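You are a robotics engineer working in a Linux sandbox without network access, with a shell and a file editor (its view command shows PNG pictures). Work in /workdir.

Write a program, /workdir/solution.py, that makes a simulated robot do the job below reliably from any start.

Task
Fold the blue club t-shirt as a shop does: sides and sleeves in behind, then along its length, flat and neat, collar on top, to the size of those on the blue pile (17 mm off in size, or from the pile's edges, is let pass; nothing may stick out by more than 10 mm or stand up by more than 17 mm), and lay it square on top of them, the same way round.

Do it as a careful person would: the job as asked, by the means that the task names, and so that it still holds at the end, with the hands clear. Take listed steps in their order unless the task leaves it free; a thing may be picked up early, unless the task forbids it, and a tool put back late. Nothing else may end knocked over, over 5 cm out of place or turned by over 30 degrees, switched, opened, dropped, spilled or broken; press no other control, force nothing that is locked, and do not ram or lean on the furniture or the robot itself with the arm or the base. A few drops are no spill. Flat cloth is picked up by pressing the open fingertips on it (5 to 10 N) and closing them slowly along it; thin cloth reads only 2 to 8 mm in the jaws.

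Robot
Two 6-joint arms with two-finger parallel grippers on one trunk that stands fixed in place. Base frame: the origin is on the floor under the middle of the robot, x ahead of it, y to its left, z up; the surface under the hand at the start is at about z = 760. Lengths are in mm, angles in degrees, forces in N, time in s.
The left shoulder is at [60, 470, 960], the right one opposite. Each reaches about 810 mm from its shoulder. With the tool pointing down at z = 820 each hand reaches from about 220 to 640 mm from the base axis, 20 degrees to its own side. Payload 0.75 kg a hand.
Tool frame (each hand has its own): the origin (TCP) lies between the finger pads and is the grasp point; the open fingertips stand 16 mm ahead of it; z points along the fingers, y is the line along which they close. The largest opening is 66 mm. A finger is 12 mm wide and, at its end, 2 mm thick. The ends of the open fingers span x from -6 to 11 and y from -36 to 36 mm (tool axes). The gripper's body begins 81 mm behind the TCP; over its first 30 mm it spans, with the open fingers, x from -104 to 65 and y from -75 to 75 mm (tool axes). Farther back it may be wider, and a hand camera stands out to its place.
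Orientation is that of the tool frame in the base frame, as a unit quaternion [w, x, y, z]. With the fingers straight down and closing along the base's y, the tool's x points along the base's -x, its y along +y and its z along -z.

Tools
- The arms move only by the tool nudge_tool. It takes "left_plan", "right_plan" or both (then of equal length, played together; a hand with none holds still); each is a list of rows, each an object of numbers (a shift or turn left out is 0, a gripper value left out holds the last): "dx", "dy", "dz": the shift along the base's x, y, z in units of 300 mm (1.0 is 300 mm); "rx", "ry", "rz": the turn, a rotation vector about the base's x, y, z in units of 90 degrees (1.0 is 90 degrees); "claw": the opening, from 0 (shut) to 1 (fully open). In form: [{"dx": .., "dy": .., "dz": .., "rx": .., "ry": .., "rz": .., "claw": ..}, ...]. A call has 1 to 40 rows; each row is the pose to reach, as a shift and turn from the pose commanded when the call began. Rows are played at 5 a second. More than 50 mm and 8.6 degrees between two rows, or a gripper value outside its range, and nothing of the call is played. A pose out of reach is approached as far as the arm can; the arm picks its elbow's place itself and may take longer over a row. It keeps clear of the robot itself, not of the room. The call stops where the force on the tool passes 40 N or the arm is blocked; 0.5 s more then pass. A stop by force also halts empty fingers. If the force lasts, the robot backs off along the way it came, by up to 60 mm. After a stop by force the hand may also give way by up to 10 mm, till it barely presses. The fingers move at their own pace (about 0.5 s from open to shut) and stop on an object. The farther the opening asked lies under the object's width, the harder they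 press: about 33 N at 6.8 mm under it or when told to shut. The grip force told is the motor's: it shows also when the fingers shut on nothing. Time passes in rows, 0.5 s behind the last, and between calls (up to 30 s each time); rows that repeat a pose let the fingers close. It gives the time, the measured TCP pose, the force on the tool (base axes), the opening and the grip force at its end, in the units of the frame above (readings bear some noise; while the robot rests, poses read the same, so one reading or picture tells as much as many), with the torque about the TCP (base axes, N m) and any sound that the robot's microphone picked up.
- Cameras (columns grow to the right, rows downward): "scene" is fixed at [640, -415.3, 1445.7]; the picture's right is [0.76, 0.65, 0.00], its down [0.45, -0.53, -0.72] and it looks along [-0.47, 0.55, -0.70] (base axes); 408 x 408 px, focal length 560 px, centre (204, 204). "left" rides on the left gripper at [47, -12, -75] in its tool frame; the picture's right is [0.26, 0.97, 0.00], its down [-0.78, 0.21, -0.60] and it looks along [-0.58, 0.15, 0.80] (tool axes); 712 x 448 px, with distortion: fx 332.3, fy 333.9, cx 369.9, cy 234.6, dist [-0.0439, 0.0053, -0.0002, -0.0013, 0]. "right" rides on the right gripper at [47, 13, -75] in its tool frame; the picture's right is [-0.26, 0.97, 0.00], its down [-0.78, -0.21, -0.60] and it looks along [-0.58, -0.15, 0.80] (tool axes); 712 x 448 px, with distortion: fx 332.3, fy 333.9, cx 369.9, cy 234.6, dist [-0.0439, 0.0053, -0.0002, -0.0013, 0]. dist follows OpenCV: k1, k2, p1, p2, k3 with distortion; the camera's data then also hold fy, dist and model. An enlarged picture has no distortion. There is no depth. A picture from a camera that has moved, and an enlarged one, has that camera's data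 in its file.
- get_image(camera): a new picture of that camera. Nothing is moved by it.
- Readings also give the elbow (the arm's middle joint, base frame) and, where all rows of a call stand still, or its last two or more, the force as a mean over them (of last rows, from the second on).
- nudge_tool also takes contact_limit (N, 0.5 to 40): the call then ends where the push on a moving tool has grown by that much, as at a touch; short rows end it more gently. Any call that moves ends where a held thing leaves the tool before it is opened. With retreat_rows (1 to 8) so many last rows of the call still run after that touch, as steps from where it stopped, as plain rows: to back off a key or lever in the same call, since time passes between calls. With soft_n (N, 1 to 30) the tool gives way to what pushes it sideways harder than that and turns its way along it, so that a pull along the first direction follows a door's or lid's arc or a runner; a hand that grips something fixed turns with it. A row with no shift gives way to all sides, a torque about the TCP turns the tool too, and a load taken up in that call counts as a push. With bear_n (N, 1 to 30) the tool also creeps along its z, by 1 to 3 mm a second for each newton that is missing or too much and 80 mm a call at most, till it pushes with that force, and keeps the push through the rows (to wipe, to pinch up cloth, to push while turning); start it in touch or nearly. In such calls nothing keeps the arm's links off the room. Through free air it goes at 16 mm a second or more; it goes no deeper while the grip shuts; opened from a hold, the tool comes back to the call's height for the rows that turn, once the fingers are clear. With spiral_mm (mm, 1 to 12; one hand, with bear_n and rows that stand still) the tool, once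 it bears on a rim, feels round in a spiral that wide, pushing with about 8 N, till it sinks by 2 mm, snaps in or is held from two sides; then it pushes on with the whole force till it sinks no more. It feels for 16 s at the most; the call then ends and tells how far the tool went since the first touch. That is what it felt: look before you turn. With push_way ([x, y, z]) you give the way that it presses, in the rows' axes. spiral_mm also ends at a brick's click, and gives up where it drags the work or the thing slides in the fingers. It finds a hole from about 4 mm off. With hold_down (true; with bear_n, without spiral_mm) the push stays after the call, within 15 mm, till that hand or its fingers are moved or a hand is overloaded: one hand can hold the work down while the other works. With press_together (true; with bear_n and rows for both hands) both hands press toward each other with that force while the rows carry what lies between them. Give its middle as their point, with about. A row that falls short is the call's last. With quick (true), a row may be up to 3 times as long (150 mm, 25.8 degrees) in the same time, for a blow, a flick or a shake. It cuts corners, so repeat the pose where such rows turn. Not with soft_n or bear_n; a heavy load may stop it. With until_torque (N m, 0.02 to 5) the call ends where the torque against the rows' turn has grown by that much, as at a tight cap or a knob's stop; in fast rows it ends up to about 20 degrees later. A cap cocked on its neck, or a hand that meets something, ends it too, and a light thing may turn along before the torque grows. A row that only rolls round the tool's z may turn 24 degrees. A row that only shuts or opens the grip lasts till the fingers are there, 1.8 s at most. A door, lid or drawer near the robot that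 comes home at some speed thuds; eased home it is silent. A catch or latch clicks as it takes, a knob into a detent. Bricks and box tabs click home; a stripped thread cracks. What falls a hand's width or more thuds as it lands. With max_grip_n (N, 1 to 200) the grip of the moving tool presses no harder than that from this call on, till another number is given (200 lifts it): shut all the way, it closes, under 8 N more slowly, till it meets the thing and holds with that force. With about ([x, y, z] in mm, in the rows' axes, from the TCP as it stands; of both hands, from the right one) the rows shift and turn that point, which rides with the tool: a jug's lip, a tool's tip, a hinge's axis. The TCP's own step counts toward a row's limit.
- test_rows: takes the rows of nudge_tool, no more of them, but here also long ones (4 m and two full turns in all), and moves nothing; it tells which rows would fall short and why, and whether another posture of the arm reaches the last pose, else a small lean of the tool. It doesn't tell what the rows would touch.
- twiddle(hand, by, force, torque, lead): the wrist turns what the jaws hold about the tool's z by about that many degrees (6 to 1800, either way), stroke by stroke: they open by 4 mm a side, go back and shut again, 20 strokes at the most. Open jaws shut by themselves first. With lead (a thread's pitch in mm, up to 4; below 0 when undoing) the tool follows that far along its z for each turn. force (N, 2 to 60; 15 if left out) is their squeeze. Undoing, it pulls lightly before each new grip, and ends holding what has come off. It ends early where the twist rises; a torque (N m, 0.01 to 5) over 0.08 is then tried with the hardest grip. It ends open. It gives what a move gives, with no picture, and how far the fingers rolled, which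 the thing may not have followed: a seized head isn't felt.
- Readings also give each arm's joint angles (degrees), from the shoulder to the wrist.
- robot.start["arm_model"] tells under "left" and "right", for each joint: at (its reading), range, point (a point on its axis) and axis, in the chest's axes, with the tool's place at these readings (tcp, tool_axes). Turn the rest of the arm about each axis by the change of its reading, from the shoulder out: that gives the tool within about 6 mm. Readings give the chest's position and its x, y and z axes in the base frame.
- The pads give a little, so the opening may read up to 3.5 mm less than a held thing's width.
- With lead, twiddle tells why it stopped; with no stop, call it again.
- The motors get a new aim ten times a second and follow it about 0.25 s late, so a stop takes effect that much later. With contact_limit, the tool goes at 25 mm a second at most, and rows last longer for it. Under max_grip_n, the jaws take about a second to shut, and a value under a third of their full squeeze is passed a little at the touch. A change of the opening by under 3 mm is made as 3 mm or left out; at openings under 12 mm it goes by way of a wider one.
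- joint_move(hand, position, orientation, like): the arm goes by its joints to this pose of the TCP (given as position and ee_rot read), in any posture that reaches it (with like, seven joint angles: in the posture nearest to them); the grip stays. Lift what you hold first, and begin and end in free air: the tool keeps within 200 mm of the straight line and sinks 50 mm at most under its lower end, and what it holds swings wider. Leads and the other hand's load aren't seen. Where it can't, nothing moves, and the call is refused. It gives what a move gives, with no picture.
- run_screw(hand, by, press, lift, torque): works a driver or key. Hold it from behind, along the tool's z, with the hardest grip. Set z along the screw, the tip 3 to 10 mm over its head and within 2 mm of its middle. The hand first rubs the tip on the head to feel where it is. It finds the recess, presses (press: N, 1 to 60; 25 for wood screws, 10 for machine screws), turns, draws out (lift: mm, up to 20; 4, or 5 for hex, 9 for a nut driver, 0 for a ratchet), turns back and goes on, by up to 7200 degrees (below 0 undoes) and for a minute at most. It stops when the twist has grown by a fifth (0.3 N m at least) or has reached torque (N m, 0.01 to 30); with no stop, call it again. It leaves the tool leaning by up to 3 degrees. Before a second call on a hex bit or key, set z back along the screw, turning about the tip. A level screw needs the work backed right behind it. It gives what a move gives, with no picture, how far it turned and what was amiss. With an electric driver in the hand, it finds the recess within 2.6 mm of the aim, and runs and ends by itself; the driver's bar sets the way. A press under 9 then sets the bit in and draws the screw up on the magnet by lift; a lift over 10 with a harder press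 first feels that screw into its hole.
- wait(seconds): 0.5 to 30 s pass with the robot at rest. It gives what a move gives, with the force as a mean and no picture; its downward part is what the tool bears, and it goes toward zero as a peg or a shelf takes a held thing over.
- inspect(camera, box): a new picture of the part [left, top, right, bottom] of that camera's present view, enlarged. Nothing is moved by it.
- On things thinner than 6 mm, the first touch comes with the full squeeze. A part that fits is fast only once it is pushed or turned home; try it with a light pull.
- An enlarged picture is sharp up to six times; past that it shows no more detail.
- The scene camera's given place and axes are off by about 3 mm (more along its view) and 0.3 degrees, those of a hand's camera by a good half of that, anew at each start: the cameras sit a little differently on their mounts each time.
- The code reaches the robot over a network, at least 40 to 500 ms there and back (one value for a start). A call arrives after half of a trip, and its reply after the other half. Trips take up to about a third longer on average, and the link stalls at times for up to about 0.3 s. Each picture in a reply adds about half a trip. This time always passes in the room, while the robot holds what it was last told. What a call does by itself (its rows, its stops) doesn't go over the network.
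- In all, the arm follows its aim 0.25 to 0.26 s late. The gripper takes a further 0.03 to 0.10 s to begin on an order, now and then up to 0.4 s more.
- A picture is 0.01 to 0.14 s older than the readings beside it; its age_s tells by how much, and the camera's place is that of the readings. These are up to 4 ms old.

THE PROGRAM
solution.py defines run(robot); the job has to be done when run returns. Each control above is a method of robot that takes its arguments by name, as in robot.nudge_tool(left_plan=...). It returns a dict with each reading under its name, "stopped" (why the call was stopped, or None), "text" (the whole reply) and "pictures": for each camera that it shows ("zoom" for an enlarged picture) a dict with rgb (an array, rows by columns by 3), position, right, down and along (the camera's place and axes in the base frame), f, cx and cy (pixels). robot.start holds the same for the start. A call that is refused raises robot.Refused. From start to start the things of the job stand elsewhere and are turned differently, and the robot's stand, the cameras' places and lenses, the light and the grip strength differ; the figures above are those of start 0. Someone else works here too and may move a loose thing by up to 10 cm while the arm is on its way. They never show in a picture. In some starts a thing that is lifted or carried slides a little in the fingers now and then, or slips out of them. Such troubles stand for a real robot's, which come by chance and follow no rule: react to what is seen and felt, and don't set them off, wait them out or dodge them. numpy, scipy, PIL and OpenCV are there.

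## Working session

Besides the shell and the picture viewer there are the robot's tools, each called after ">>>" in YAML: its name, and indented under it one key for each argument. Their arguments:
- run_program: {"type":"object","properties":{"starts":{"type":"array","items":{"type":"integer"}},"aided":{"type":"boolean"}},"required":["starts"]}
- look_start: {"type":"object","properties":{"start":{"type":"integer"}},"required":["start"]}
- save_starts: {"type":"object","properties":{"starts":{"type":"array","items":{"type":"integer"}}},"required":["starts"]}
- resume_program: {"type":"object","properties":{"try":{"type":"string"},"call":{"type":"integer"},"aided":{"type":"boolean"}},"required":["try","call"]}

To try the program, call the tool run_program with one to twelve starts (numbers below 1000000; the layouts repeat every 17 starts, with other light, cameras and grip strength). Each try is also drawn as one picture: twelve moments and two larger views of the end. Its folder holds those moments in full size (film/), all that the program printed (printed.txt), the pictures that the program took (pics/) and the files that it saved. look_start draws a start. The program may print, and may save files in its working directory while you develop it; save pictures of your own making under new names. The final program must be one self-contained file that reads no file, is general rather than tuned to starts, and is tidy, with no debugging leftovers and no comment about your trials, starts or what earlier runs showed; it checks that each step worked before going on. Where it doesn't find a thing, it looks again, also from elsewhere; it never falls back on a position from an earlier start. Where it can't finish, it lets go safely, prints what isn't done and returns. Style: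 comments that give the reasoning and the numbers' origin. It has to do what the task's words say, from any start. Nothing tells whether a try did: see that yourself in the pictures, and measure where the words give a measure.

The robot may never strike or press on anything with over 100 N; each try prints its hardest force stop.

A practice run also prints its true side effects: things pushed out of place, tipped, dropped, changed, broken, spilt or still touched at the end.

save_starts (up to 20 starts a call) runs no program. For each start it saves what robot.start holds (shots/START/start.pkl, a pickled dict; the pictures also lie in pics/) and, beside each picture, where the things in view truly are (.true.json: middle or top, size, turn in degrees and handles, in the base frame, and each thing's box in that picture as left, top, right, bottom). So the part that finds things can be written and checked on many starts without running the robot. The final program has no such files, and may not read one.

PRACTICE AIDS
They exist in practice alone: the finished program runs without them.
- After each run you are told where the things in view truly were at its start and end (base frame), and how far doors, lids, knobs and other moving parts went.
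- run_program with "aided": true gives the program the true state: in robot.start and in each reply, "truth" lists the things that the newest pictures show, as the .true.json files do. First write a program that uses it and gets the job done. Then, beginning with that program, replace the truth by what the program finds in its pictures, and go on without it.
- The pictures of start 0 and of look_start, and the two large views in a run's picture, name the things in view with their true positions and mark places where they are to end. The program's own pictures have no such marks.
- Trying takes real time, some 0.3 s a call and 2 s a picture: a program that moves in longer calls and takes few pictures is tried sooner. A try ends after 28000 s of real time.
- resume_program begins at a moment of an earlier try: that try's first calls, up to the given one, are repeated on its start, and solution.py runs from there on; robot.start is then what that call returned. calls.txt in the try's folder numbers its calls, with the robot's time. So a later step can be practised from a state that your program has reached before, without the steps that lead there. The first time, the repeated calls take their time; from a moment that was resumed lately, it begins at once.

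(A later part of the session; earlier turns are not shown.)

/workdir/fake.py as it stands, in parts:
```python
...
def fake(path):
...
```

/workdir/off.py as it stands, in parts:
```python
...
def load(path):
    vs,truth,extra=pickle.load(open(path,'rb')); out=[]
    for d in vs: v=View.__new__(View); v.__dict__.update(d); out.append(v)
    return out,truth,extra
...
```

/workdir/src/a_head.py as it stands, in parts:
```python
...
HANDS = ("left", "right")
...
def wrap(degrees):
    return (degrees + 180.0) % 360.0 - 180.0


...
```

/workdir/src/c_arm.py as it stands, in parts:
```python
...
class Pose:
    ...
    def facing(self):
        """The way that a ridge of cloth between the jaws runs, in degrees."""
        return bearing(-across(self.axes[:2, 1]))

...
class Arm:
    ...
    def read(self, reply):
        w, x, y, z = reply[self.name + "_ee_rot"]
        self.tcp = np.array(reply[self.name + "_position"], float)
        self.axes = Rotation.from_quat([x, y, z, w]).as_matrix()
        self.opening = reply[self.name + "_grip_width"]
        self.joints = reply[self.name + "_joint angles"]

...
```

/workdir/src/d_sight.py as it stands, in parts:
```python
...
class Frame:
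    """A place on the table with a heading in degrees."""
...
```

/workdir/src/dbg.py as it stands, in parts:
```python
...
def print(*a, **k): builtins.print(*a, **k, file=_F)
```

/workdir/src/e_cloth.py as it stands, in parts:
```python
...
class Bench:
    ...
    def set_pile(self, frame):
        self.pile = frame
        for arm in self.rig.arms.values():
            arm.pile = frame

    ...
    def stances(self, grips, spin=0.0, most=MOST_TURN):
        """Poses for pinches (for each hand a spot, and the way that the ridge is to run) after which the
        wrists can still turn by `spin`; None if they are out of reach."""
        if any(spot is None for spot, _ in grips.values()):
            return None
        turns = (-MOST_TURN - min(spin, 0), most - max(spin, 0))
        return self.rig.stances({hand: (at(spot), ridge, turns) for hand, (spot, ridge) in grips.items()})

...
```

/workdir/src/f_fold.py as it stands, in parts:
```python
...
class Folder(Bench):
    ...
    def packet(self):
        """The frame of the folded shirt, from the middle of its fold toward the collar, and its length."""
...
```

```bash
cd /workdir && cat src/dbg.py xlib.py exp.py; cat old/032/exp.py; cat fake.py t21.py t22.py
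```

```text
import pickle, time, os
np.set_printoptions(precision=1, suppress=True, linewidth=160)
_LOG = dict(n=0, t0=time.time(), truth=None, clock=0)
class Spy:
    def __init__(s, robot):
        s._r = robot; s.start = robot.start; s.Refused = robot.Refused; s.calls = 0
        _LOG['truth'] = robot.start.get('truth')
    def __getattr__(s, name):
        fn = getattr(s._r, name)
        def call(**kw):
            t = time.time(); r = fn(**kw); s.calls += 1; _LOG['calls'] = _LOG.get('calls', 0) + 1
            if r.get('truth'): _LOG['truth'] = r['truth'] + [t for t in _LOG['truth'] or [] if t['name'] not in [u['name'] for u in r['truth']]]
            if 'left_position' in r:
                _LOG['clock'] = r['clock']
                hs = [h for h in HANDS if h + '_plan' in kw] or HANDS
                extra = [l for l in r['text'].split('\n') if not l.startswith(('left_', 'right_', 'chest', 'clock', 'left joints', 'right joints'))]
                opts = {k: v for k, v in kw.items() if not k.endswith('_plan')}
                print(f"   #{_LOG['calls']} t={r['clock']} real={time.time()-t:.0f} n={len(kw.get(hs[0]+'_plan', []))} {opts or ''}",
                      *[f"{h[0]}:{r[h+'_position']} w={r[h+'_grip_width']} F={r[h+'_ft_force']}" for h in hs], ' | '.join(extra)[:260], *([r[h+'_joint angles'] for h in hs] if 'out of reach' in r['text'] else []))
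            return r
        return call
def shirt_truth():
    for t in _LOG['truth'] or []:
        if t['name'].startswith('blue'): return t
def save_state(name, obj):
    pickle.dump((obj, _LOG.get('calls', 0)), open(name + '.pkl', 'wb'))
def save_top(name, views, marks=(), height=0.0):
    im, _ = top_view(views, height)
    im = np.ascontiguousarray(im[..., ::-1])
    for k, p in enumerate(marks):
        c = tuple(np.int32(np.round(to_cells(p))))
        cv2.circle(im, c, 3, [(0,255,0),(0,255,255),(255,0,255),(255,255,0),(255,255,255)][k % 5], -1)
    im = np.ascontiguousarray(im[::-1, ::-1])
    for y in range(-700, 700, 100): cv2.putText(im, str(y), (int(999 - (y + 810) / CELL) - 12, 515), 0, 0.35, (255, 255, 255), 1)
    for x in range(200, 900, 100): cv2.putText(im, str(x), (200, int(519 - (x - 150) / CELL) + 4), 0, 0.35, (255, 255, 255), 1)
    cv2.imwrite(name + '.png', im[40:, 195:930])

def dump_rig(rig, name='state', **extra):
    d = dict(sum=rig.map.sum, weight=rig.map.weight, model=_LOG['model'], calls=_LOG.get('calls', 0), extra=extra,
             arms={h: dict(a.__dict__, aim=a.aim.__dict__) for h, a in rig.arms.items()})
    pickle.dump(d, open(name + '.pkl', 'wb')); print('state', name, 'after call', d['calls'])
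def new_rig(robot, path=None):
    robot = Spy(robot)
    if path is None:
        _LOG['model'] = {k: robot.start[k] for k in ('arm_model', 'chest position')}
        return Rig(robot)
    d = pickle.load(open(path, 'rb'))
    _LOG['model'] = d['model']; _LOG['calls'] = d['calls']
    st = dict(robot.start)
    if 'left_position' not in st: st = dict(robot.wait(seconds=0.5))
    st.update(d['model']); robot.start = st
    rig = Rig(robot)
    rig.map = TableMap.__new__(TableMap); rig.map.sum, rig.map.weight = d['sum'], d['weight']
    for h, a in d['arms'].items():
        if isinstance(a, dict): rig.arms[h].__dict__.update(a); rig.arms[h].aim = Pose(**a['aim'])
        else: rig.arms[h].sightings, rig.arms[h].moves, rig.arms[h].aim = a[0], a[1], Pose(*a[2])
    rig.extra = d['extra']
    return rig
def dump_views(name, views, **extra):
    pickle.dump(([v.__dict__ for v in views], _LOG['truth'], extra), open(name + '.views', 'wb'))
def start_no():
    import re
    m = re.search(r'start(\d+)', os.getcwd()); return int(m.group(1)) if m else -1
import builtins
_F = open('log.txt', 'a', buffering=1) if os.path.basename(os.getcwd()) != 'workdir' else None
def print(*a, **k): builtins.print(*a, **k, file=_F)
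def pile_truth():
    T=sorted([t for t in _LOG['truth'] or [] if t['name'].startswith('folded')],key=lambda t:-t['centre'][2])
    return [(np.array(t['centre'][:2]),t['yaw']+90,t['tilt'],t['centre'][2]) for t in T]
def snapshot(b,name,marks=(),lines=(),state=True):
    """top picture + views + resumable state"""
    s=b.sight; t=shirt_truth()
    tm=(t['own_corners']+[t['neck']]) if t else []
    if t: print(name,'truth',np.array(tm).tolist(),'top',t['top_z'],'open',t['lies_open'])
    im,_=top_view(s.views,6); im=np.ascontiguousarray(im[...,::-1])
    for c in cv2.findContours(s.cloth.astype(np.uint8),cv2.RETR_EXTERNAL,cv2.CHAIN_APPROX_SIMPLE)[0]: cv2.polylines(im,[c],True,(0,255,255),1)
    for l in lines: cv2.polylines(im,[np.int32(np.round(to_cells(np.array(l))))],True,(255,0,255),1)
    for k,p in enumerate(tm): cv2.circle(im,tuple(np.int32(np.round(to_cells(np.array(p))))),3,[(0,255,0),(0,255,255),(255,0,255),(255,255,0),(255,255,255)][k%5],-1)
    for p in marks: cv2.drawMarker(im,tuple(np.int32(np.round(to_cells(np.array(p))))),(0,0,255),cv2.MARKER_CROSS,9,2)
    r0=int((b.edge-70-150)/CELL); im=np.ascontiguousarray(im[r0:r0+400,110:760][::-1,::-1])
    cv2.putText(im,f"{start_no()} {name} e={b.edge:.0f} t={_LOG['clock']:.0f}",(4,392),0,0.6,(0,255,255),1)
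    cv2.imwrite(name+'.png',im)
    dump_views(name,s.views,edge=b.edge,pile=(b.pile.origin,b.pile.angle))
    if state:
        rig=b.rig
        d=dict(sum=rig.map.sum,weight=rig.map.weight,model=_LOG['model'],calls=_LOG.get('calls',0),edge=b.edge,pile=(b.pile.origin,b.pile.angle),views=[v.__dict__ for v in s.views],truth=_LOG['truth'],
               arms={h:dict(a.__dict__,aim=a.aim.__dict__,pile=None) for h,a in rig.arms.items()})
        pickle.dump(d,open(name+'.pkl','wb')); print('state',name,'after call',d['calls'])
def new_bench(robot,path=None,cls=None):
    robot=Spy(robot); cls=cls or Bench
    if path is None:
        _LOG['model']={k:robot.start[k] for k in ('arm_model','chest position')}
        return cls(robot)
    d=pickle.load(open(path,'rb')); _LOG['model']=d['model']; _LOG['calls']=d['calls']; _LOG['truth']=d['truth']
    st=dict(robot.start)
    if 'left_position' not in st: st=dict(robot.wait(seconds=0.5))
    st.update(d['model']); robot.start=st
    b=cls.__new__(cls); b.rig=rig=Rig(robot); b.edge=d['edge']
    rig.map=TableMap.__new__(TableMap); rig.map.sum,rig.map.weight=d['sum'],d['weight']
    for h,a in d['arms'].items(): rig.arms[h].__dict__.update(a); rig.arms[h].aim=Pose(**a['aim'])
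    b.set_pile(Frame(*d['pile'])); V=[]
    for x in d['views']: v=View.__new__(View); v.__dict__.update(x); V.append(v)
    b.sight=Sight(V,b.pile)
    return b
def zoom(b,name,p,half=230):
    v=View(b.rig.robot.start['pictures']['scene'],'scene') if 'scene' in b.rig.robot.start.get('pictures',{}) else View(b.rig.robot.get_image(camera='scene')['pictures']['scene'],'scene')
    c=v.project(np.array(p,float)); r=half*560/norm(np.array(p)-v.place)
    c=np.clip(c,r,408-r) if r<204 else np.array([204,204]); r=min(r,204)
    im=b.rig.robot.inspect(camera='scene',box=[int(c[0]-r),int(c[1]-r),int(c[0]+r),int(c[1]+r)])['pictures']['zoom']['rgb']
    im=np.ascontiguousarray(np.asarray(im)[...,::-1]); cv2.putText(im,f"{start_no()} {name}",(4,im.shape[0]-8),0,0.8,(0,255,255),2); cv2.imwrite('z_'+name+'.png',im)
def dbg_hang(b,name,p=None,half=170):
    if p is None: p=np.mean([b.rig.pose(h).tip for h in HANDS],0); p[2]=(p[2]+TABLE_Z+20)/2
    zoom(b,name,p,half)
    t=shirt_truth()
    if t: print(name,'own',np.array(t['own_corners']+[t['neck']]).astype(int).tolist(),'top',t['top_z'],'w',[b.rig.arms[h].opening for h in HANDS])
def pile_shot(b,name,side=True):
    b.rig.go({'right':outlook(OVER_PILE)['right']})
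    V=[]; arm=b.rig.arms['left']; c=at(b.pile.origin,PILE_TOP+25)
    for turn,lean,dist in ((30,-15,380),(30,0,380)):
        b.rig.go({'left':arm.gaze(c,turn,lean,dist)}); V+=b.look(['left'])
    if side:
        b.rig.go({'left':Pose(at(b.pile((0,250)),75),tool_axes(b.pile.angle-95,42),JAWS)}); V+=b.look(['left'])
        b.rig.go({'left':b.rig.pose('left').shifted(UP*100)})
    dump_views(name,V,edge=b.edge,pile=(b.pile.origin,b.pile.angle))
    t=shirt_truth(); p,a,_,_=pile_truth()[0]; F=Frame(p,a)
    print(name,'pile',pile_truth(),'seen',pose_of(b.pile)); print(name,'corners',F.local(np.array(t['corners'])).round().tolist(),'neck',F.local(np.array(t['neck'])),'top',t['top_z'])
    im,_=top_view(V[:1],62); im=np.ascontiguousarray(im[...,::-1])
    M=np.float32([to_cells(F((150,150))),to_cells(F((150,-150))),to_cells(F((-150,150)))])
    im=cv2.warpAffine(im,cv2.getAffineTransform(M,np.float32([(0,0),(450,0),(0,450)])),(450,450),flags=cv2.INTER_CUBIC)
    cv2.rectangle(im,(int(1.5*(150-94.5)),int(1.5*(150-114.5))),(int(1.5*(150+94.5)),int(1.5*(150+114.5))),(0,255,255),1)
    cv2.putText(im,f"{start_no()} {name} top={t['top_z']-802:.0f}",(4,442),0,0.6,(0,255,255),2); cv2.imwrite(name+'.png',im)
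    if side: cv2.imwrite(name+'_side.png',V[2].rgb[::-1,::-1,::-1])
def shirt_report(b,name):
    t=shirt_truth(); F=b.pile
    print(name,'corners',F.local(np.array(t['corners'])).round().tolist(),'own',F.local(np.array(t['own_corners'])).round().tolist(),'neck',F.local(np.array(t['neck'])),'top',t['top_z']-760-b.top)
def table_shot(b,name,F):
    b.rig.go({'right':outlook(OVER_PILE)['right']})
    arm=b.rig.arms['left']; b.rig.go({'left':arm.gaze(at(F.origin,25),20,-15,430)}); V=b.look(['left'])
    b.rig.go({'left':Pose(at(F((-20,290)),70),tool_axes(F.angle-90,42),JAWS)}); V+=b.look(['left'])
    b.rig.go({'left':b.rig.pose('left').shifted(UP*100)})
    t=shirt_truth(); print(name,'corners',F.local(np.array(t['corners'])).round().tolist(),'own',F.local(np.array(t['own_corners'])).round().tolist(),'neck',F.local(np.array(t['neck'])),'top',t['top_z'])
    im,_=top_view(V[:1],20); im=np.ascontiguousarray(im[...,::-1])
    M=np.float32([to_cells(F((150,150))),to_cells(F((150,-150))),to_cells(F((-150,150)))])
    im=cv2.warpAffine(im,cv2.getAffineTransform(M,np.float32([(0,0),(450,0),(0,450)])),(450,450),flags=cv2.INTER_CUBIC)
    cv2.rectangle(im,(int(1.5*(150-94.5)),int(1.5*(150-114.5))),(int(1.5*(150+94.5)),int(1.5*(150+114.5))),(0,255,255),1)
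    cv2.imwrite(name+'.png',im); cv2.imwrite(name+'_side.png',cv2.resize(V[1].rgb[::-1,::-1,::-1][150:340,200:520],None,fx=2,fy=2,interpolation=cv2.INTER_CUBIC))
RESUME={5:'/workdir/runs/032_start5/strip.pkl'}
def setup(b):
    b.hem_bite=34; b.bite=54; b.inset=21; b.side_in=21; b.slant=(-45,45); b.sweep=None; b.squeeze=None; b.gap=18; b.land=-85; b.top=0
def run(robot):
    k=start_no()
    b=new_bench(robot,RESUME[k],Mover); setup(b)
    try:
        b.fold_hem(); snapshot(b,'packet')
        F=Frame((420,110),0); b.pile=F
        b.stack(); table_shot(b,'stacked',F); b.pat([(-100,55),(-100,-55)]); table_shot(b,'patted',F)
    except Trouble as e:
        print('TROUBLE',e)
RESUME={}
STARTS=[0,1,2,3,5,7,8,9,12,13,15,16]
def run(robot):
    k=start_no(); resumed=robot.start.get('clock',0)>5 or 'clock' not in robot.start
    b=new_bench(robot,RESUME[k] if resumed else None,Mover); i=STARTS.index(k)
    b.hem_bite=34; b.patience=430; b.gather=60; b.cuff=8; b.gap=20; b.bite=46; b.inset=20
    b.sweep=(None,25)[i%2]; b.squeeze=(3,3,7)[i//2%3]
    print('variant',b.sweep,b.squeeze)
    try:
        while True:
            b.spread()
            try:
                b.fold_far(); snapshot(b,'strip')
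                b.fold_hem(); snapshot(b,'packet')
                b.packet(); break
            except Trouble as e:
                print('TROUBLE',e); b.put_down(); b.survey(); snapshot(b,'undone')
        b.see_pile(); home=pose_of(b.pile); b.bring_within_reach(b.sight.points[:,1].max()); b.survey(8.0); snapshot(b,'ready')
        b.stack(); pile_shot(b,'stacked')
        if _LOG['clock']<580: b.bring_home(home); pile_shot(b,'home',False)
    except Trouble as e:
        print('TROUBLE',e); b.put_down(); b.survey(); snapshot(b,'trouble')
# offline: a perfect robot, to check paths
exec(open('off.py').read())
exec(open('src/dbg.py').read().split('import builtins')[0]); exec(open('xlib.py').read())
class Fake:
    Refused=Exception
        d=pickle.load(open(path,'rb')); s.st={'clock':0,'text':'','stopped':None}
        for h in HANDS:
            a=d['arms'][h]; s.put(h,a['tcp'],a['axes'],66)
        s.start=dict(s.st); s.rows=0
    def put(s,h,p,ax,w):
        x,y,z,q=Rotation.from_matrix(ax).as_quat(); s.st.update({h+'_position':np.round(p,1).tolist(),h+'_ee_rot':[q,x,y,z],h+'_grip_width':w,h+'_joint angles':[0]*7,h+'_ft_force':0})
    def nudge_tool(s,**k):
        worst={}; T={}
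        for h in HANDS:
            if h+'_plan' in k:
                a=B.rig.arms[h]; T[h]=[]
                for r in k[h+'_plan']:
                    p=a.aim.tip+300*np.array([r['dx'],r['dy'],r['dz']]); ax=rot(np.array([r['rx'],r['ry'],r['rz']])*np.pi/2)@a.aim.axes
                    T[h].append((p+ax@TIP,ax)); worst[h]=min(worst.get(h,99),round(float(a.spare(p+ax@TIP,ax[None])[0]),1))
                w=r.get('claw'); s.put(h,p,ax,s.st[h+'_grip_width'] if w is None else max(w*66,3))
        g=min(gaps(l[0],l[1][None],r[0],r[1][None])[0,0] for l,r in zip(T['left'],T['right'])) if len(T)==2 else 999
        n=len(next(iter(T.values()))); s.st['clock']+=0.2*n+0.7
        s.st['text']='spare %s gap %d '%(worst,g)+' '.join('%s f%d l%d'%(h[0],Pose(*T[h][-1]).facing(),np.degrees(np.arccos(min(1,-T[h][-1][1][2,2])))) for h in T)
        return dict(s.st)
def fake(path):
    global B,PLAY,dbg_hang,snapshot,dump_views
    PLAY=PLAY*0; dump_views=dbg_hang=snapshot=lambda *a,**k:None
    B=b=new_bench(Fake(path),path,Mover)
    for a in b.rig.arms.values(): a.sightings=[]; a.offset=a.rest=np.zeros(6); a.strain=np.zeros(3); a.aim=Pose(a.tcp,a.axes)
    b.rig.look=lambda h:b.sight.views[0]; b.squeeze=3; Sight.agrees=lambda *a:True
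    b.survey=lambda *a:b.rig.go(outlook(OVER_SHIRT,0.9*max(0.0,b.edge-240)))
    b.hem_bite=34; b.inset=20; b.bite=46; b.gap=20; b.gather=60; b.cuff=8; b.sweep=25; b.look=lambda h:[]
    return b
exec(open('fake.py').read()); exec(open('exp.py').read())
for path,pile in (('runs/039_start5/packet.pkl',((420,110),0)),('runs/032_start15/packet.pkl',((470,150),0))):
    b=fake(path); shirt_report=lambda *a:None; setup(b)
    b.pile=Frame(*pile)
    try: b.stack(); b.pat([(-100,45),(-100,-45)])
    except Trouble as e: print(e)
exec(open('fake.py').read())
b=fake('runs/039_start5/packet.pkl'); b.set_pile(None)
for ap in (14,8):
  APART=ap
  for ang in (-90,-100):
    print('APART',ap,'angle',ang)
    for x in (380,400,420,440,460):
        row=[]
        for y in (20,0,-20,-40):
            F=Frame((x,y),ang)
            p=b.stances({h:(F((17,n)),ang+90) for h,n in zip(HANDS,(-77,77))},-55,90)
            row.append('none' if p is None else ' '.join('%4d/%2d'%(wrap(p[h].facing()-ang-90),np.degrees(np.arccos(min(1,-p[h].axes[2,2])))) for h in HANDS))
        print(x,' | '.join(row))
```

```bash
cd /workdir && ls runs | tail -20; ls runs/038_start5 runs/040_start5; cat mont.py; cat crop.py; grep -v '^   #' runs/038_start5/log.txt
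```

```text
032_start0
032_start1
032_start12
032_start13
032_start15
032_start16
032_start2
032_start3
032_start5
032_start7
032_start8
032_start9
033_start5
034_start5
035_start5
036_start5
037_start5
038_start5
039_start5
040_start5
runs/038_start5:
calls.txt
film
film.png
h_hang1.png
hemmid.views
log.txt
packet.pkl
packet.png
packet.views
pics
printed.txt
solution.py
stacked.png
stacked_side.png
z_hang0.png
z_hang1.png

runs/040_start5:
calls.txt
film
film.png
hemmid.views
laid.views
log.txt
packet.pkl
packet.png
packet.views
patted.png
patted_side.png
pics
printed.txt
solution.py
stacked.png
stacked_side.png
z_hang.png
z_landed.png
z_stroked.png
import sys,cv2,numpy as np,os
def mont(files,out,cols=2,h=448):
    ims=[]
    for f in files:
        i=cv2.imread(f) if isinstance(f,str) else f
        i=cv2.resize(i,(int(i.shape[1]*h/i.shape[0]),h),interpolation=cv2.INTER_AREA if i.shape[0]>h else cv2.INTER_LINEAR)
        if isinstance(f,str): cv2.putText(i,os.path.basename(f)[:-4],(4,16),0,0.5,(0,255,255),1)
        ims.append(i)
    w=max(i.shape[1] for i in ims)
    ims=[np.pad(i,((0,0),(0,w-i.shape[1]),(0,0))) for i in ims]
    while len(ims)%cols: ims.append(ims[0]*0)
    cv2.imwrite(out,np.vstack([np.hstack(ims[k:k+cols]) for k in range(0,len(ims),cols)]))
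if __name__=='__main__':
    mont(sys.argv[3:],'v/m.png',int(sys.argv[1]),int(sys.argv[2]))
# crop.py NAME RUN x0 x1 y0 y1 scale starts... : fine top views, brightened
exec(open('off.py').read())
def fine(V,x0,x1,y0,y1,k=2.0,h=10):
    X,Y=np.meshgrid(np.arange(x1,x0,-1/k),np.arange(y1,y0,-1/k),indexing='ij'); P=np.dstack([X,Y,X*0+TABLE_Z+h]).astype(np.float32)
    tot=0; W=0
    for v in V:
        uv=np.ascontiguousarray(v.project(P),np.float32); c=cv2.remap(v.rgb,uv,None,cv2.INTER_CUBIC); s=cv2.remap(v.clear*255,uv,None,cv2.INTER_LINEAR)>250
        w=s/np.linalg.norm(P-v.place,axis=2)**40*1e100; tot=tot+c*w[...,None]; W=W+w
    im=tot/(W[...,None]+1e-300); b=im[...,2]>1.5*im[...,0]
    g=190/np.percentile(im[...,2][b],90) if b.sum()>100 else 1
    return np.ascontiguousarray(np.clip(im*g,0,255).astype(np.uint8)[...,::-1])
if __name__=='__main__':
    name,run=sys.argv[1:3]; dx0,dx1,y0,y1,k,cols=map(float,sys.argv[3:9]); ims=[]
    for s in sys.argv[9:]:
        fs=sorted(glob.glob(f'runs/{run}_start{s}/{name}.views'))
        if not fs: continue
        V,T,e=load(fs[-1]); x1=e['edge']+dx1; im=fine(V,e['edge']+dx0,x1,y0,y1,k)
        if T:
          for j,p in enumerate(corners(T)): cv2.circle(im,(int((y1-p[1])*k),int((x1-p[0])*k)),4,[(0,255,0),(0,255,255),(255,0,255),(255,255,0),(255,255,255)][j],-1)
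        cv2.putText(im,f'{s} {os.path.basename(fs[-1])[:-6]}',(4,18),0,0.6,(0,255,255),2); ims.append(im)
    mont(ims,'v/m.png',int(cols),ims[0].shape[0])
DBG strip [379.1   1.7] 273 widths [163.  178.  182.5 182.5 190.  193.  183. ] hem [-4.  -0.5 -2.   1.   2.5] collar [404.  412.5 414.5 415.  414.5 416.5 420.5 425.  434.  423.5 414.5]
DBG pinch {'left': (array([ 1.9, -1. ,  5.7]), 2.4, -177, 16), 'right': (array([-2.4, -1.5,  4.2]), 2.4, 3, 8)}
DBG hem hold [11.1 14.9] [-65.7  67.2] laid [379.1 259.5] 272.82087844004343 top 418.0967741935484
DBG slid [  3. -18.] 2.9426432
DBG lowered {'left': (array([ 1.7,  0.1, -4.8]), 2.4, 158, 24), 'right': (array([-3.8, -3.5, -3.6]), 2.4, 3, 0)}
packet truth [[349.0, -139.0, 782.0], [416.0, -131.0, 767.0], [362.0, -65.0, 780.0], [359.0, -104.0, 769.0], [377.0, -163.0, 762.0]] top 801.0 open 0.28
state packet after call 95
DBG packet [378.8 -58.8] -92 width [193.  190.  193.  196.  193.5 187. ] fold [-102.5 -108.  -106.  -107.  -111. ] collar [109.  116.  109.5 107.5 106.  105.5 105.  106.5 108.  110.5 114.  116.5 103. ]
DBG spots [-78.5  76.7] [np.float64(14.333333333333334), np.float64(17.333333333333332)]
DBG pinch {'left': (array([-0.2, -3.2,  7.5]), 5.7, -2, 8), 'right': (array([-0.2,  6.6, 10.1]), 5.1, 113, 40)}
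DBG hold [17.5 10.8] [-78.6  76.3] 223.30769230769232 215.30769230769232
hang0 own [[360, -115, 825], [461, -119, 866], [387, -120, 878], [381, -84, 849], [418, -87, 801]] top 1013.0 w [5.4, 4.6]
hang1 own [[519, 65, 807], [518, -57, 826], [510, 23, 835], [551, 47, 828], [549, 27, 774]] top 1004.0 w [5.4, 4.3]
DBG lowered {'left': (array([-2.2,  2.1, -0.7]), 5.4, -90, 20), 'right': (array([0.6, 0.2, 6.5]), 4.3, 25, 8)}
stacked corners [[-142.0, -96.0], [56.0, -108.0], [73.0, 92.0], [-125.0, 89.0]] own [[27.0, 33.0], [-20.0, -86.0], [-14.0, -16.0], [35.0, 9.0]] neck [ 80. -13.] top 814.0
```

```bash
cd /workdir && python3 mont.py 3 450 runs/038_start5/stacked.png runs/038_start5/stacked_side.png runs/038_start5/z_hang1.png runs/040_start5/stacked.png runs/040_start5/stacked_side.png runs/040_start5/z_hang.png; ls shots | head -30; python3 -c "
import json
for t in json.load(open('shots/5/pics/000_scene.true.json')): print(t)
" | cut -c1-900
```

```text
0
1
10
11
12
13
14
15
16
2
3
4
5
6
7
8
9
time_s
things
```

View /workdir/v/m.png

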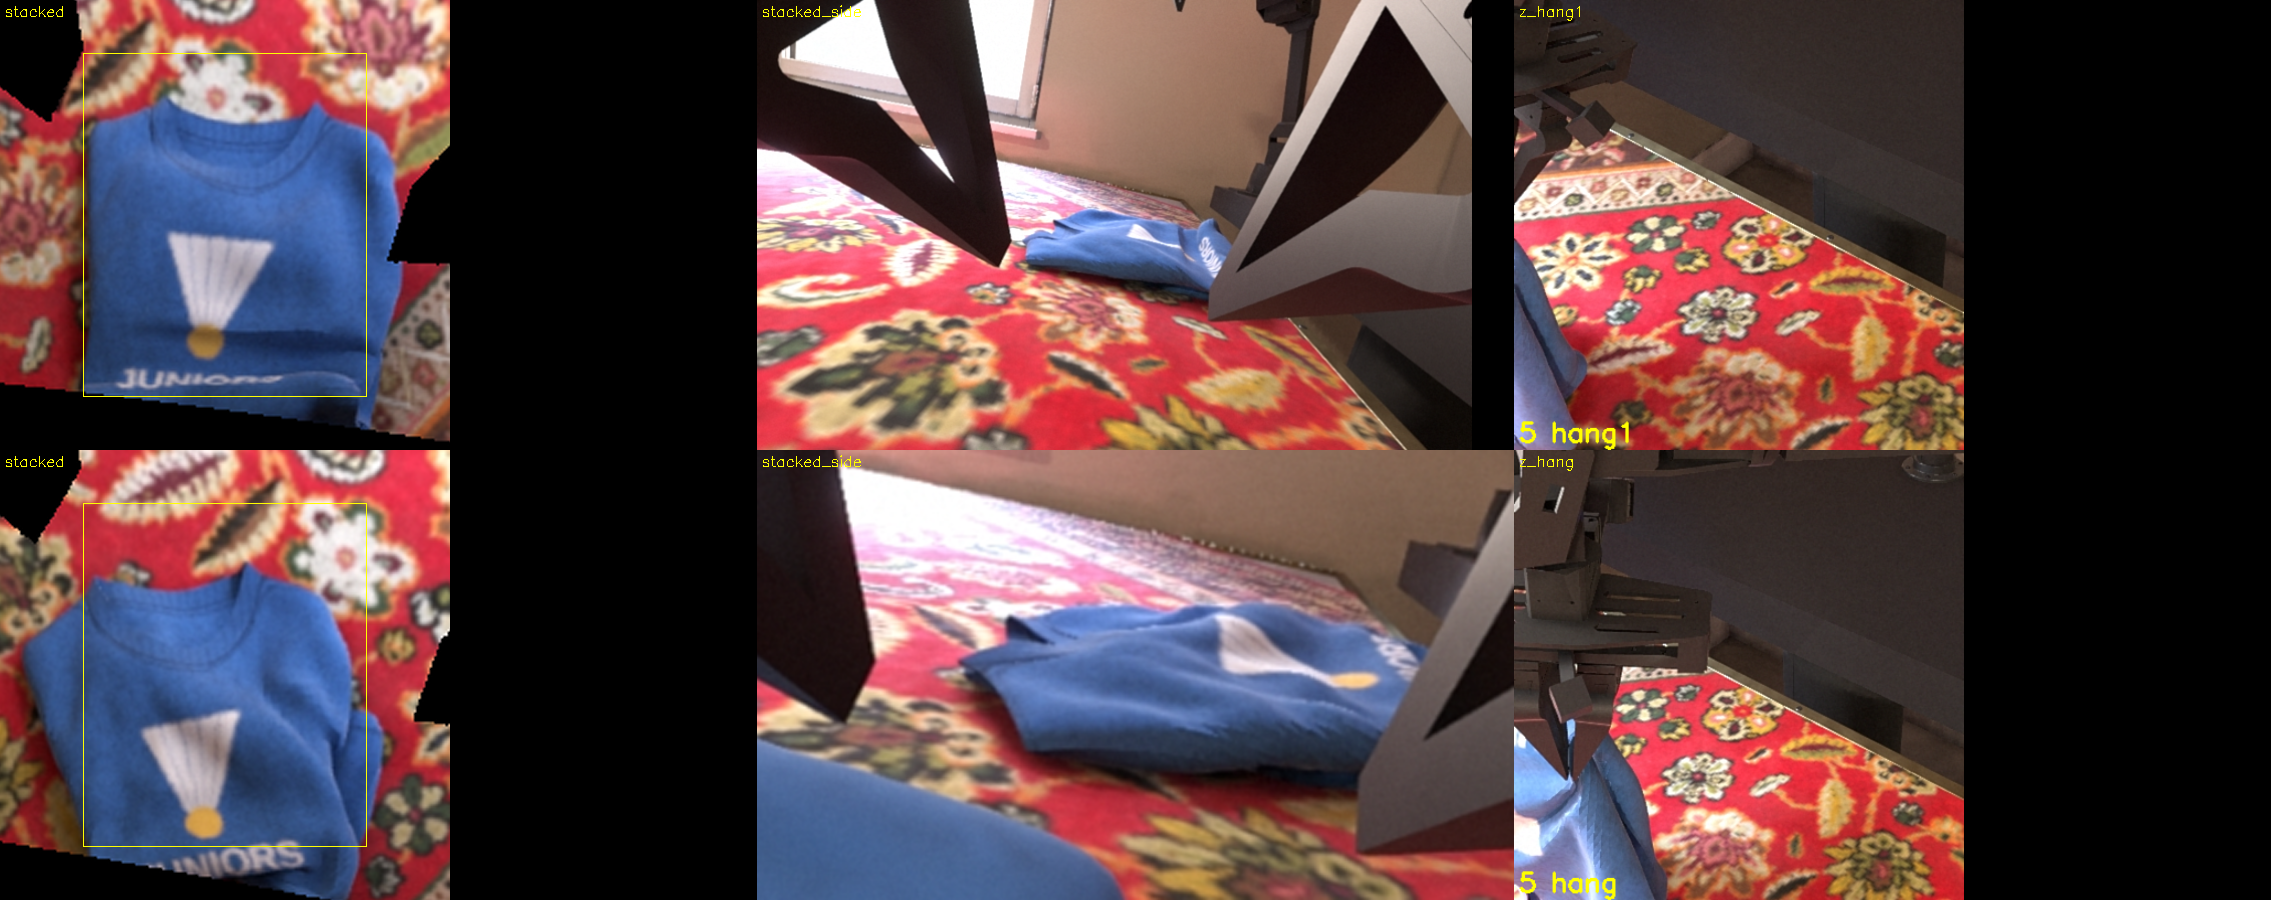

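```bash
cd /workdir && cat off.py; cat > t23.py <<'E'
exec(open('fake.py').read())
b=fake('runs/039_start5/packet.pkl'); b.set_pile(None)
for ang in (-80,-90,-100):
    print('angle',ang)
    for x in (380,400,420,440,460):
        row=[]
        for y in (40,20,10,0,-20):
            F=Frame((x,y),ang)
            p=b.stances({h:(F((17,n)),ang+90) for h,n in zip(HANDS,(-75,75))},-55,90)
            row.append('none' if p is None else ' '.join('%4d/%2d'%(wrap(p[h].facing()-ang-90),np.degrees(np.arccos(min(1,-p[h].axes[2,2])))) for h in HANDS))
        print(x,' | '.join(row))
E
python3 t23.py; grep -v '^   #' runs/040_start5/log.txt; python3 - <<'E'
exec(open('/workdir/off.py').read())
V,T,e=load('/workdir/runs/040_start5/laid.views')
cv2.imwrite('/workdir/v/m.png',np.hstack([v.rgb[...,::-1] for v in V]))
E
```

```text
# offline helpers
import pickle,sys,glob,time,os
exec(''.join(open(f).read() for f in sorted(glob.glob('src/[a-z]_*.py'))))
from mont import mont
np.set_printoptions(precision=1,suppress=True,linewidth=170)
def load(path):
    vs,truth,extra=pickle.load(open(path,'rb')); out=[]
    for d in vs: v=View.__new__(View); v.__dict__.update(d); out.append(v)
    return out,truth,extra
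def firsts():
    d={}
    for f in sorted(glob.glob('runs/02[01]_start*/first.views')): d[int(f.split('start')[1].split('/')[0])]=f
    return dict(sorted(d.items()))
def show(im,box=(200,800,-600,650),marks=(),lines=(),label=''):
    im=np.ascontiguousarray(im[...,::-1]) if im.ndim==3 else cv2.cvtColor(np.uint8(im*255 if im.dtype!=np.uint8 else im),cv2.COLOR_GRAY2BGR)
    cols=[(0,255,0),(0,255,255),(255,0,255),(255,255,0),(255,255,255)]
    for k,l in enumerate(lines): cv2.polylines(im,[np.int32(np.round(to_cells(np.array(l))))],True,cols[(k+1)%5],1)
    for k,p in enumerate(marks): cv2.circle(im,tuple(np.int32(np.round(to_cells(p)))),3,cols[k%5],-1)
    (c0,r0),(c1,r1)=np.int32(to_cells(np.array([[box[0],box[2]],[box[1],box[3]]])))
    im=np.ascontiguousarray(im[r0:r1,c0:c1][::-1,::-1]); cv2.putText(im,label,(4,14),0,0.5,(0,255,255),1); return im
class Plot:
    """points are (d, n): d up, n to the right"""
    def __init__(s,d=(-30,450),n=(-270,270),k=2):
        s.d,s.n,s.k=d,n,k; s.im=np.full((int((d[1]-d[0])*k),int((n[1]-n[0])*k),3),255,np.uint8); s.c=0
        for v in range(-600,601,20):
            cv2.line(s.im,s.p((v,n[0])),s.p((v,n[1])),(225,225,225) if v%100 else (160,160,160)); cv2.line(s.im,s.p((d[0],v)),s.p((d[1],v)),(225,225,225) if v%100 else (160,160,160))
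            if v%100==0: cv2.putText(s.im,str(v),s.p((v,n[0])),0,0.4,(0,0,0)); cv2.putText(s.im,str(v),s.p((d[0]+2,v)),0,0.4,(0,0,0))
    def p(s,q): return (int((q[1]-s.n[0])*s.k),int((s.d[1]-q[0])*s.k))
    def line(s,P,col=None,w=1):
        if col is None: s.c+=1; col=[(255,0,0),(0,160,0),(0,0,255),(200,0,200),(0,160,200),(200,160,0),(90,90,90)][s.c%7]
        cv2.polylines(s.im,[np.int32([s.p(q) for q in P])],True,col,w,cv2.LINE_AA)
    def dots(s,P,col=(120,120,120)):
        for q in P: cv2.circle(s.im,s.p(q),1,col,-1)
def rim(mask): return from_cells(max(cv2.findContours(mask.astype(np.uint8),cv2.RETR_EXTERNAL,cv2.CHAIN_APPROX_NONE)[0],key=len)[:,0])
def corners(T):
    t=[t for t in T if t['name'].startswith('blue')][0]; return np.array(t['own_corners']+[t['neck']])[:,:2]
angle -80
380  -15/27   70/19 | -155/27    0/15 | -154/23    0/12 |    0/27   10/ 7 |    0/23    0/ 3
400   -5/36   45/20 |    0/36   35/15 |    0/36   35/15 |    0/36   10/12 |    0/27    0/ 8
420  -14/39   40/23 |   15/48   15/20 |   10/44   10/20 |    5/44    0/20 |    0/36    5/12
440    5/51   35/27 |   10/51    5/28 |    0/48    5/24 |    0/48    0/23 |    0/44    0/20
460  -10/51   35/31 |   10/51   15/28 |    0/51   10/27 |    0/51    0/27 |    0/48    0/23
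angle -90
380    0/12  115/36 |    0/27   40/ 8 |    0/27   10/ 8 |    0/27    0/ 8 |    0/20    0/ 0
400  -19/36   40/15 |  -10/31   30/12 |  -19/36   10/12 |  -20/36    0/12 |    0/27    0/ 8
420   -5/39   35/20 |  -20/44   20/20 |    0/39   15/16 |    0/39   10/15 |    0/36    0/12
440   -5/43   35/24 |   10/48   10/23 |    0/48    5/23 |    0/43    5/19 |    0/39    0/15
460    0/51   35/27 |   10/51   15/28 |    0/51   10/27 |    0/51    0/27 |    0/43    5/19
angle -100
380    0/15  130/31 |    0/27    5/ 8 |    0/23    5/ 3 |    0/23    0/ 3 |    0/15    0/ 3
400  -10/36   30/15 |   -9/36   15/12 |  -10/36    0/12 |    0/27    0/ 8 |    0/20    0/ 0
420  -14/44   25/20 |    0/39   15/15 |    0/39   10/15 |    0/39    0/15 |    0/27    0/ 8
440   -9/48   30/24 |   10/48   10/23 |    0/48    5/23 |    0/44    5/19 |    0/36    5/12
460    0/51   30/27 |   10/51   15/27 |    0/51   10/27 |    0/51    5/27 |    0/44    5/19
DBG strip [379.1   1.7] 273 widths [163.  178.  182.5 182.5 190.  193.  183. ] hem [-4.  -0.5 -2.   1.   2.5] collar [404.  412.5 414.5 415.  414.5 416.5 420.5 425.  434.  423.5 414.5]
DBG pinch {'left': (array([ 3. , -2. ,  5.4]), 3.2, -177, 16), 'right': (array([ 0.8, -4.1,  4.2]), 2.7, 3, 8)}
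DBG hem hold [12.2 17.6] [-64.6  70.3] laid [368.4 219.3] 272.82087844004343 top 418.0967741935484
DBG slid [  1.5 -15. ] 2.9878924
DBG lowered {'left': (array([ 1.3,  0.6, -3.4]), 3.0, -177, 0), 'right': (array([-5.3, -3.8, -4.4]), 2.7, 3, 0)}
packet truth [[355.0, -209.0, 775.0], [420.0, -198.0, 769.0], [349.0, -102.0, 775.0], [352.0, -145.0, 767.0], [371.0, -202.0, 762.0]] top 809.0 open 0.27
state packet after call 95
DBG packet [ 369.2 -105.6] -92 width [192.  190.  191.5 194.5 190.  184. ] fold [ -96.5  -97.5 -114.  -101.  -103.5] collar [106.5 114.5 112.5 109.  108.5 102.   96.   97.   99.  101.  103.5 109.5 101.5]
DBG pinch {'left': (array([-7.1, -5.6,  3.7]), 3.2, -52, 28), 'right': (array([-7.7, 13. ,  5.8]), 8.9, 43, 0)}
DBG flip hold [25.5  8.8] [-81.8  66.6] length 217.0769230769231
hang own [[528, 184, 775], [527, 38, 825], [506, 131, 879], [541, 164, 838], [554, 145, 793]] top 998.0 w [3.0, 6.2]
DBG lowered {'left': (array([ 0.6, -2. ,  1.5]), 3.0, -141, 0), 'right': (array([ 5.1, -4.8, -1.9]), 6.5, -44, 16)}
DBG landed {'left': (array([-84.4,  81.8]), np.float64(15.478687192655798), array([-0., -0., -1.]), -141), 'right': (array([-80.2, -74.1]), np.float64(10.620592342309806), array([-0.2,  0.2, -1. ]), -45)}
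landed corners [[-115.0, 84.0], [-120.0, -91.0], [64.0, -66.0], [21.0, 141.0]] own [[68.0, 76.0], [-15.0, -87.0], [-32.0, 12.0], [21.0, 48.0]] neck [67. 35.] top 46.0
landed own [[488, 186, 769], [404, 23, 772], [388, 122, 781], [441, 158, 782], [487, 145, 763]] top 806.0 w [3.0, 6.5]
stroked own [[488, 183, 768], [400, 24, 771], [387, 128, 777], [439, 156, 783], [484, 143, 762]] top 806.0 w [29.7, 30.5]
stacked corners [[-146.0, 76.0], [-145.0, -84.0], [59.0, -67.0], [21.0, 140.0]] own [[68.0, 73.0], [-20.0, -86.0], [-33.0, 18.0], [19.0, 46.0]] neck [64. 33.] top 806.0
DBG pat [-101.1   60.8] 13.086004203406787
DBG pat [-101.8  -50.3] 7.375301018456867
patted corners [[-149.0, 84.0], [-147.0, -81.0], [56.0, -63.0], [19.0, 140.0]] own [[68.0, 74.0], [-21.0, -86.0], [-35.0, 19.0], [14.0, 46.0]] neck [58. 35.] top 805.0
```

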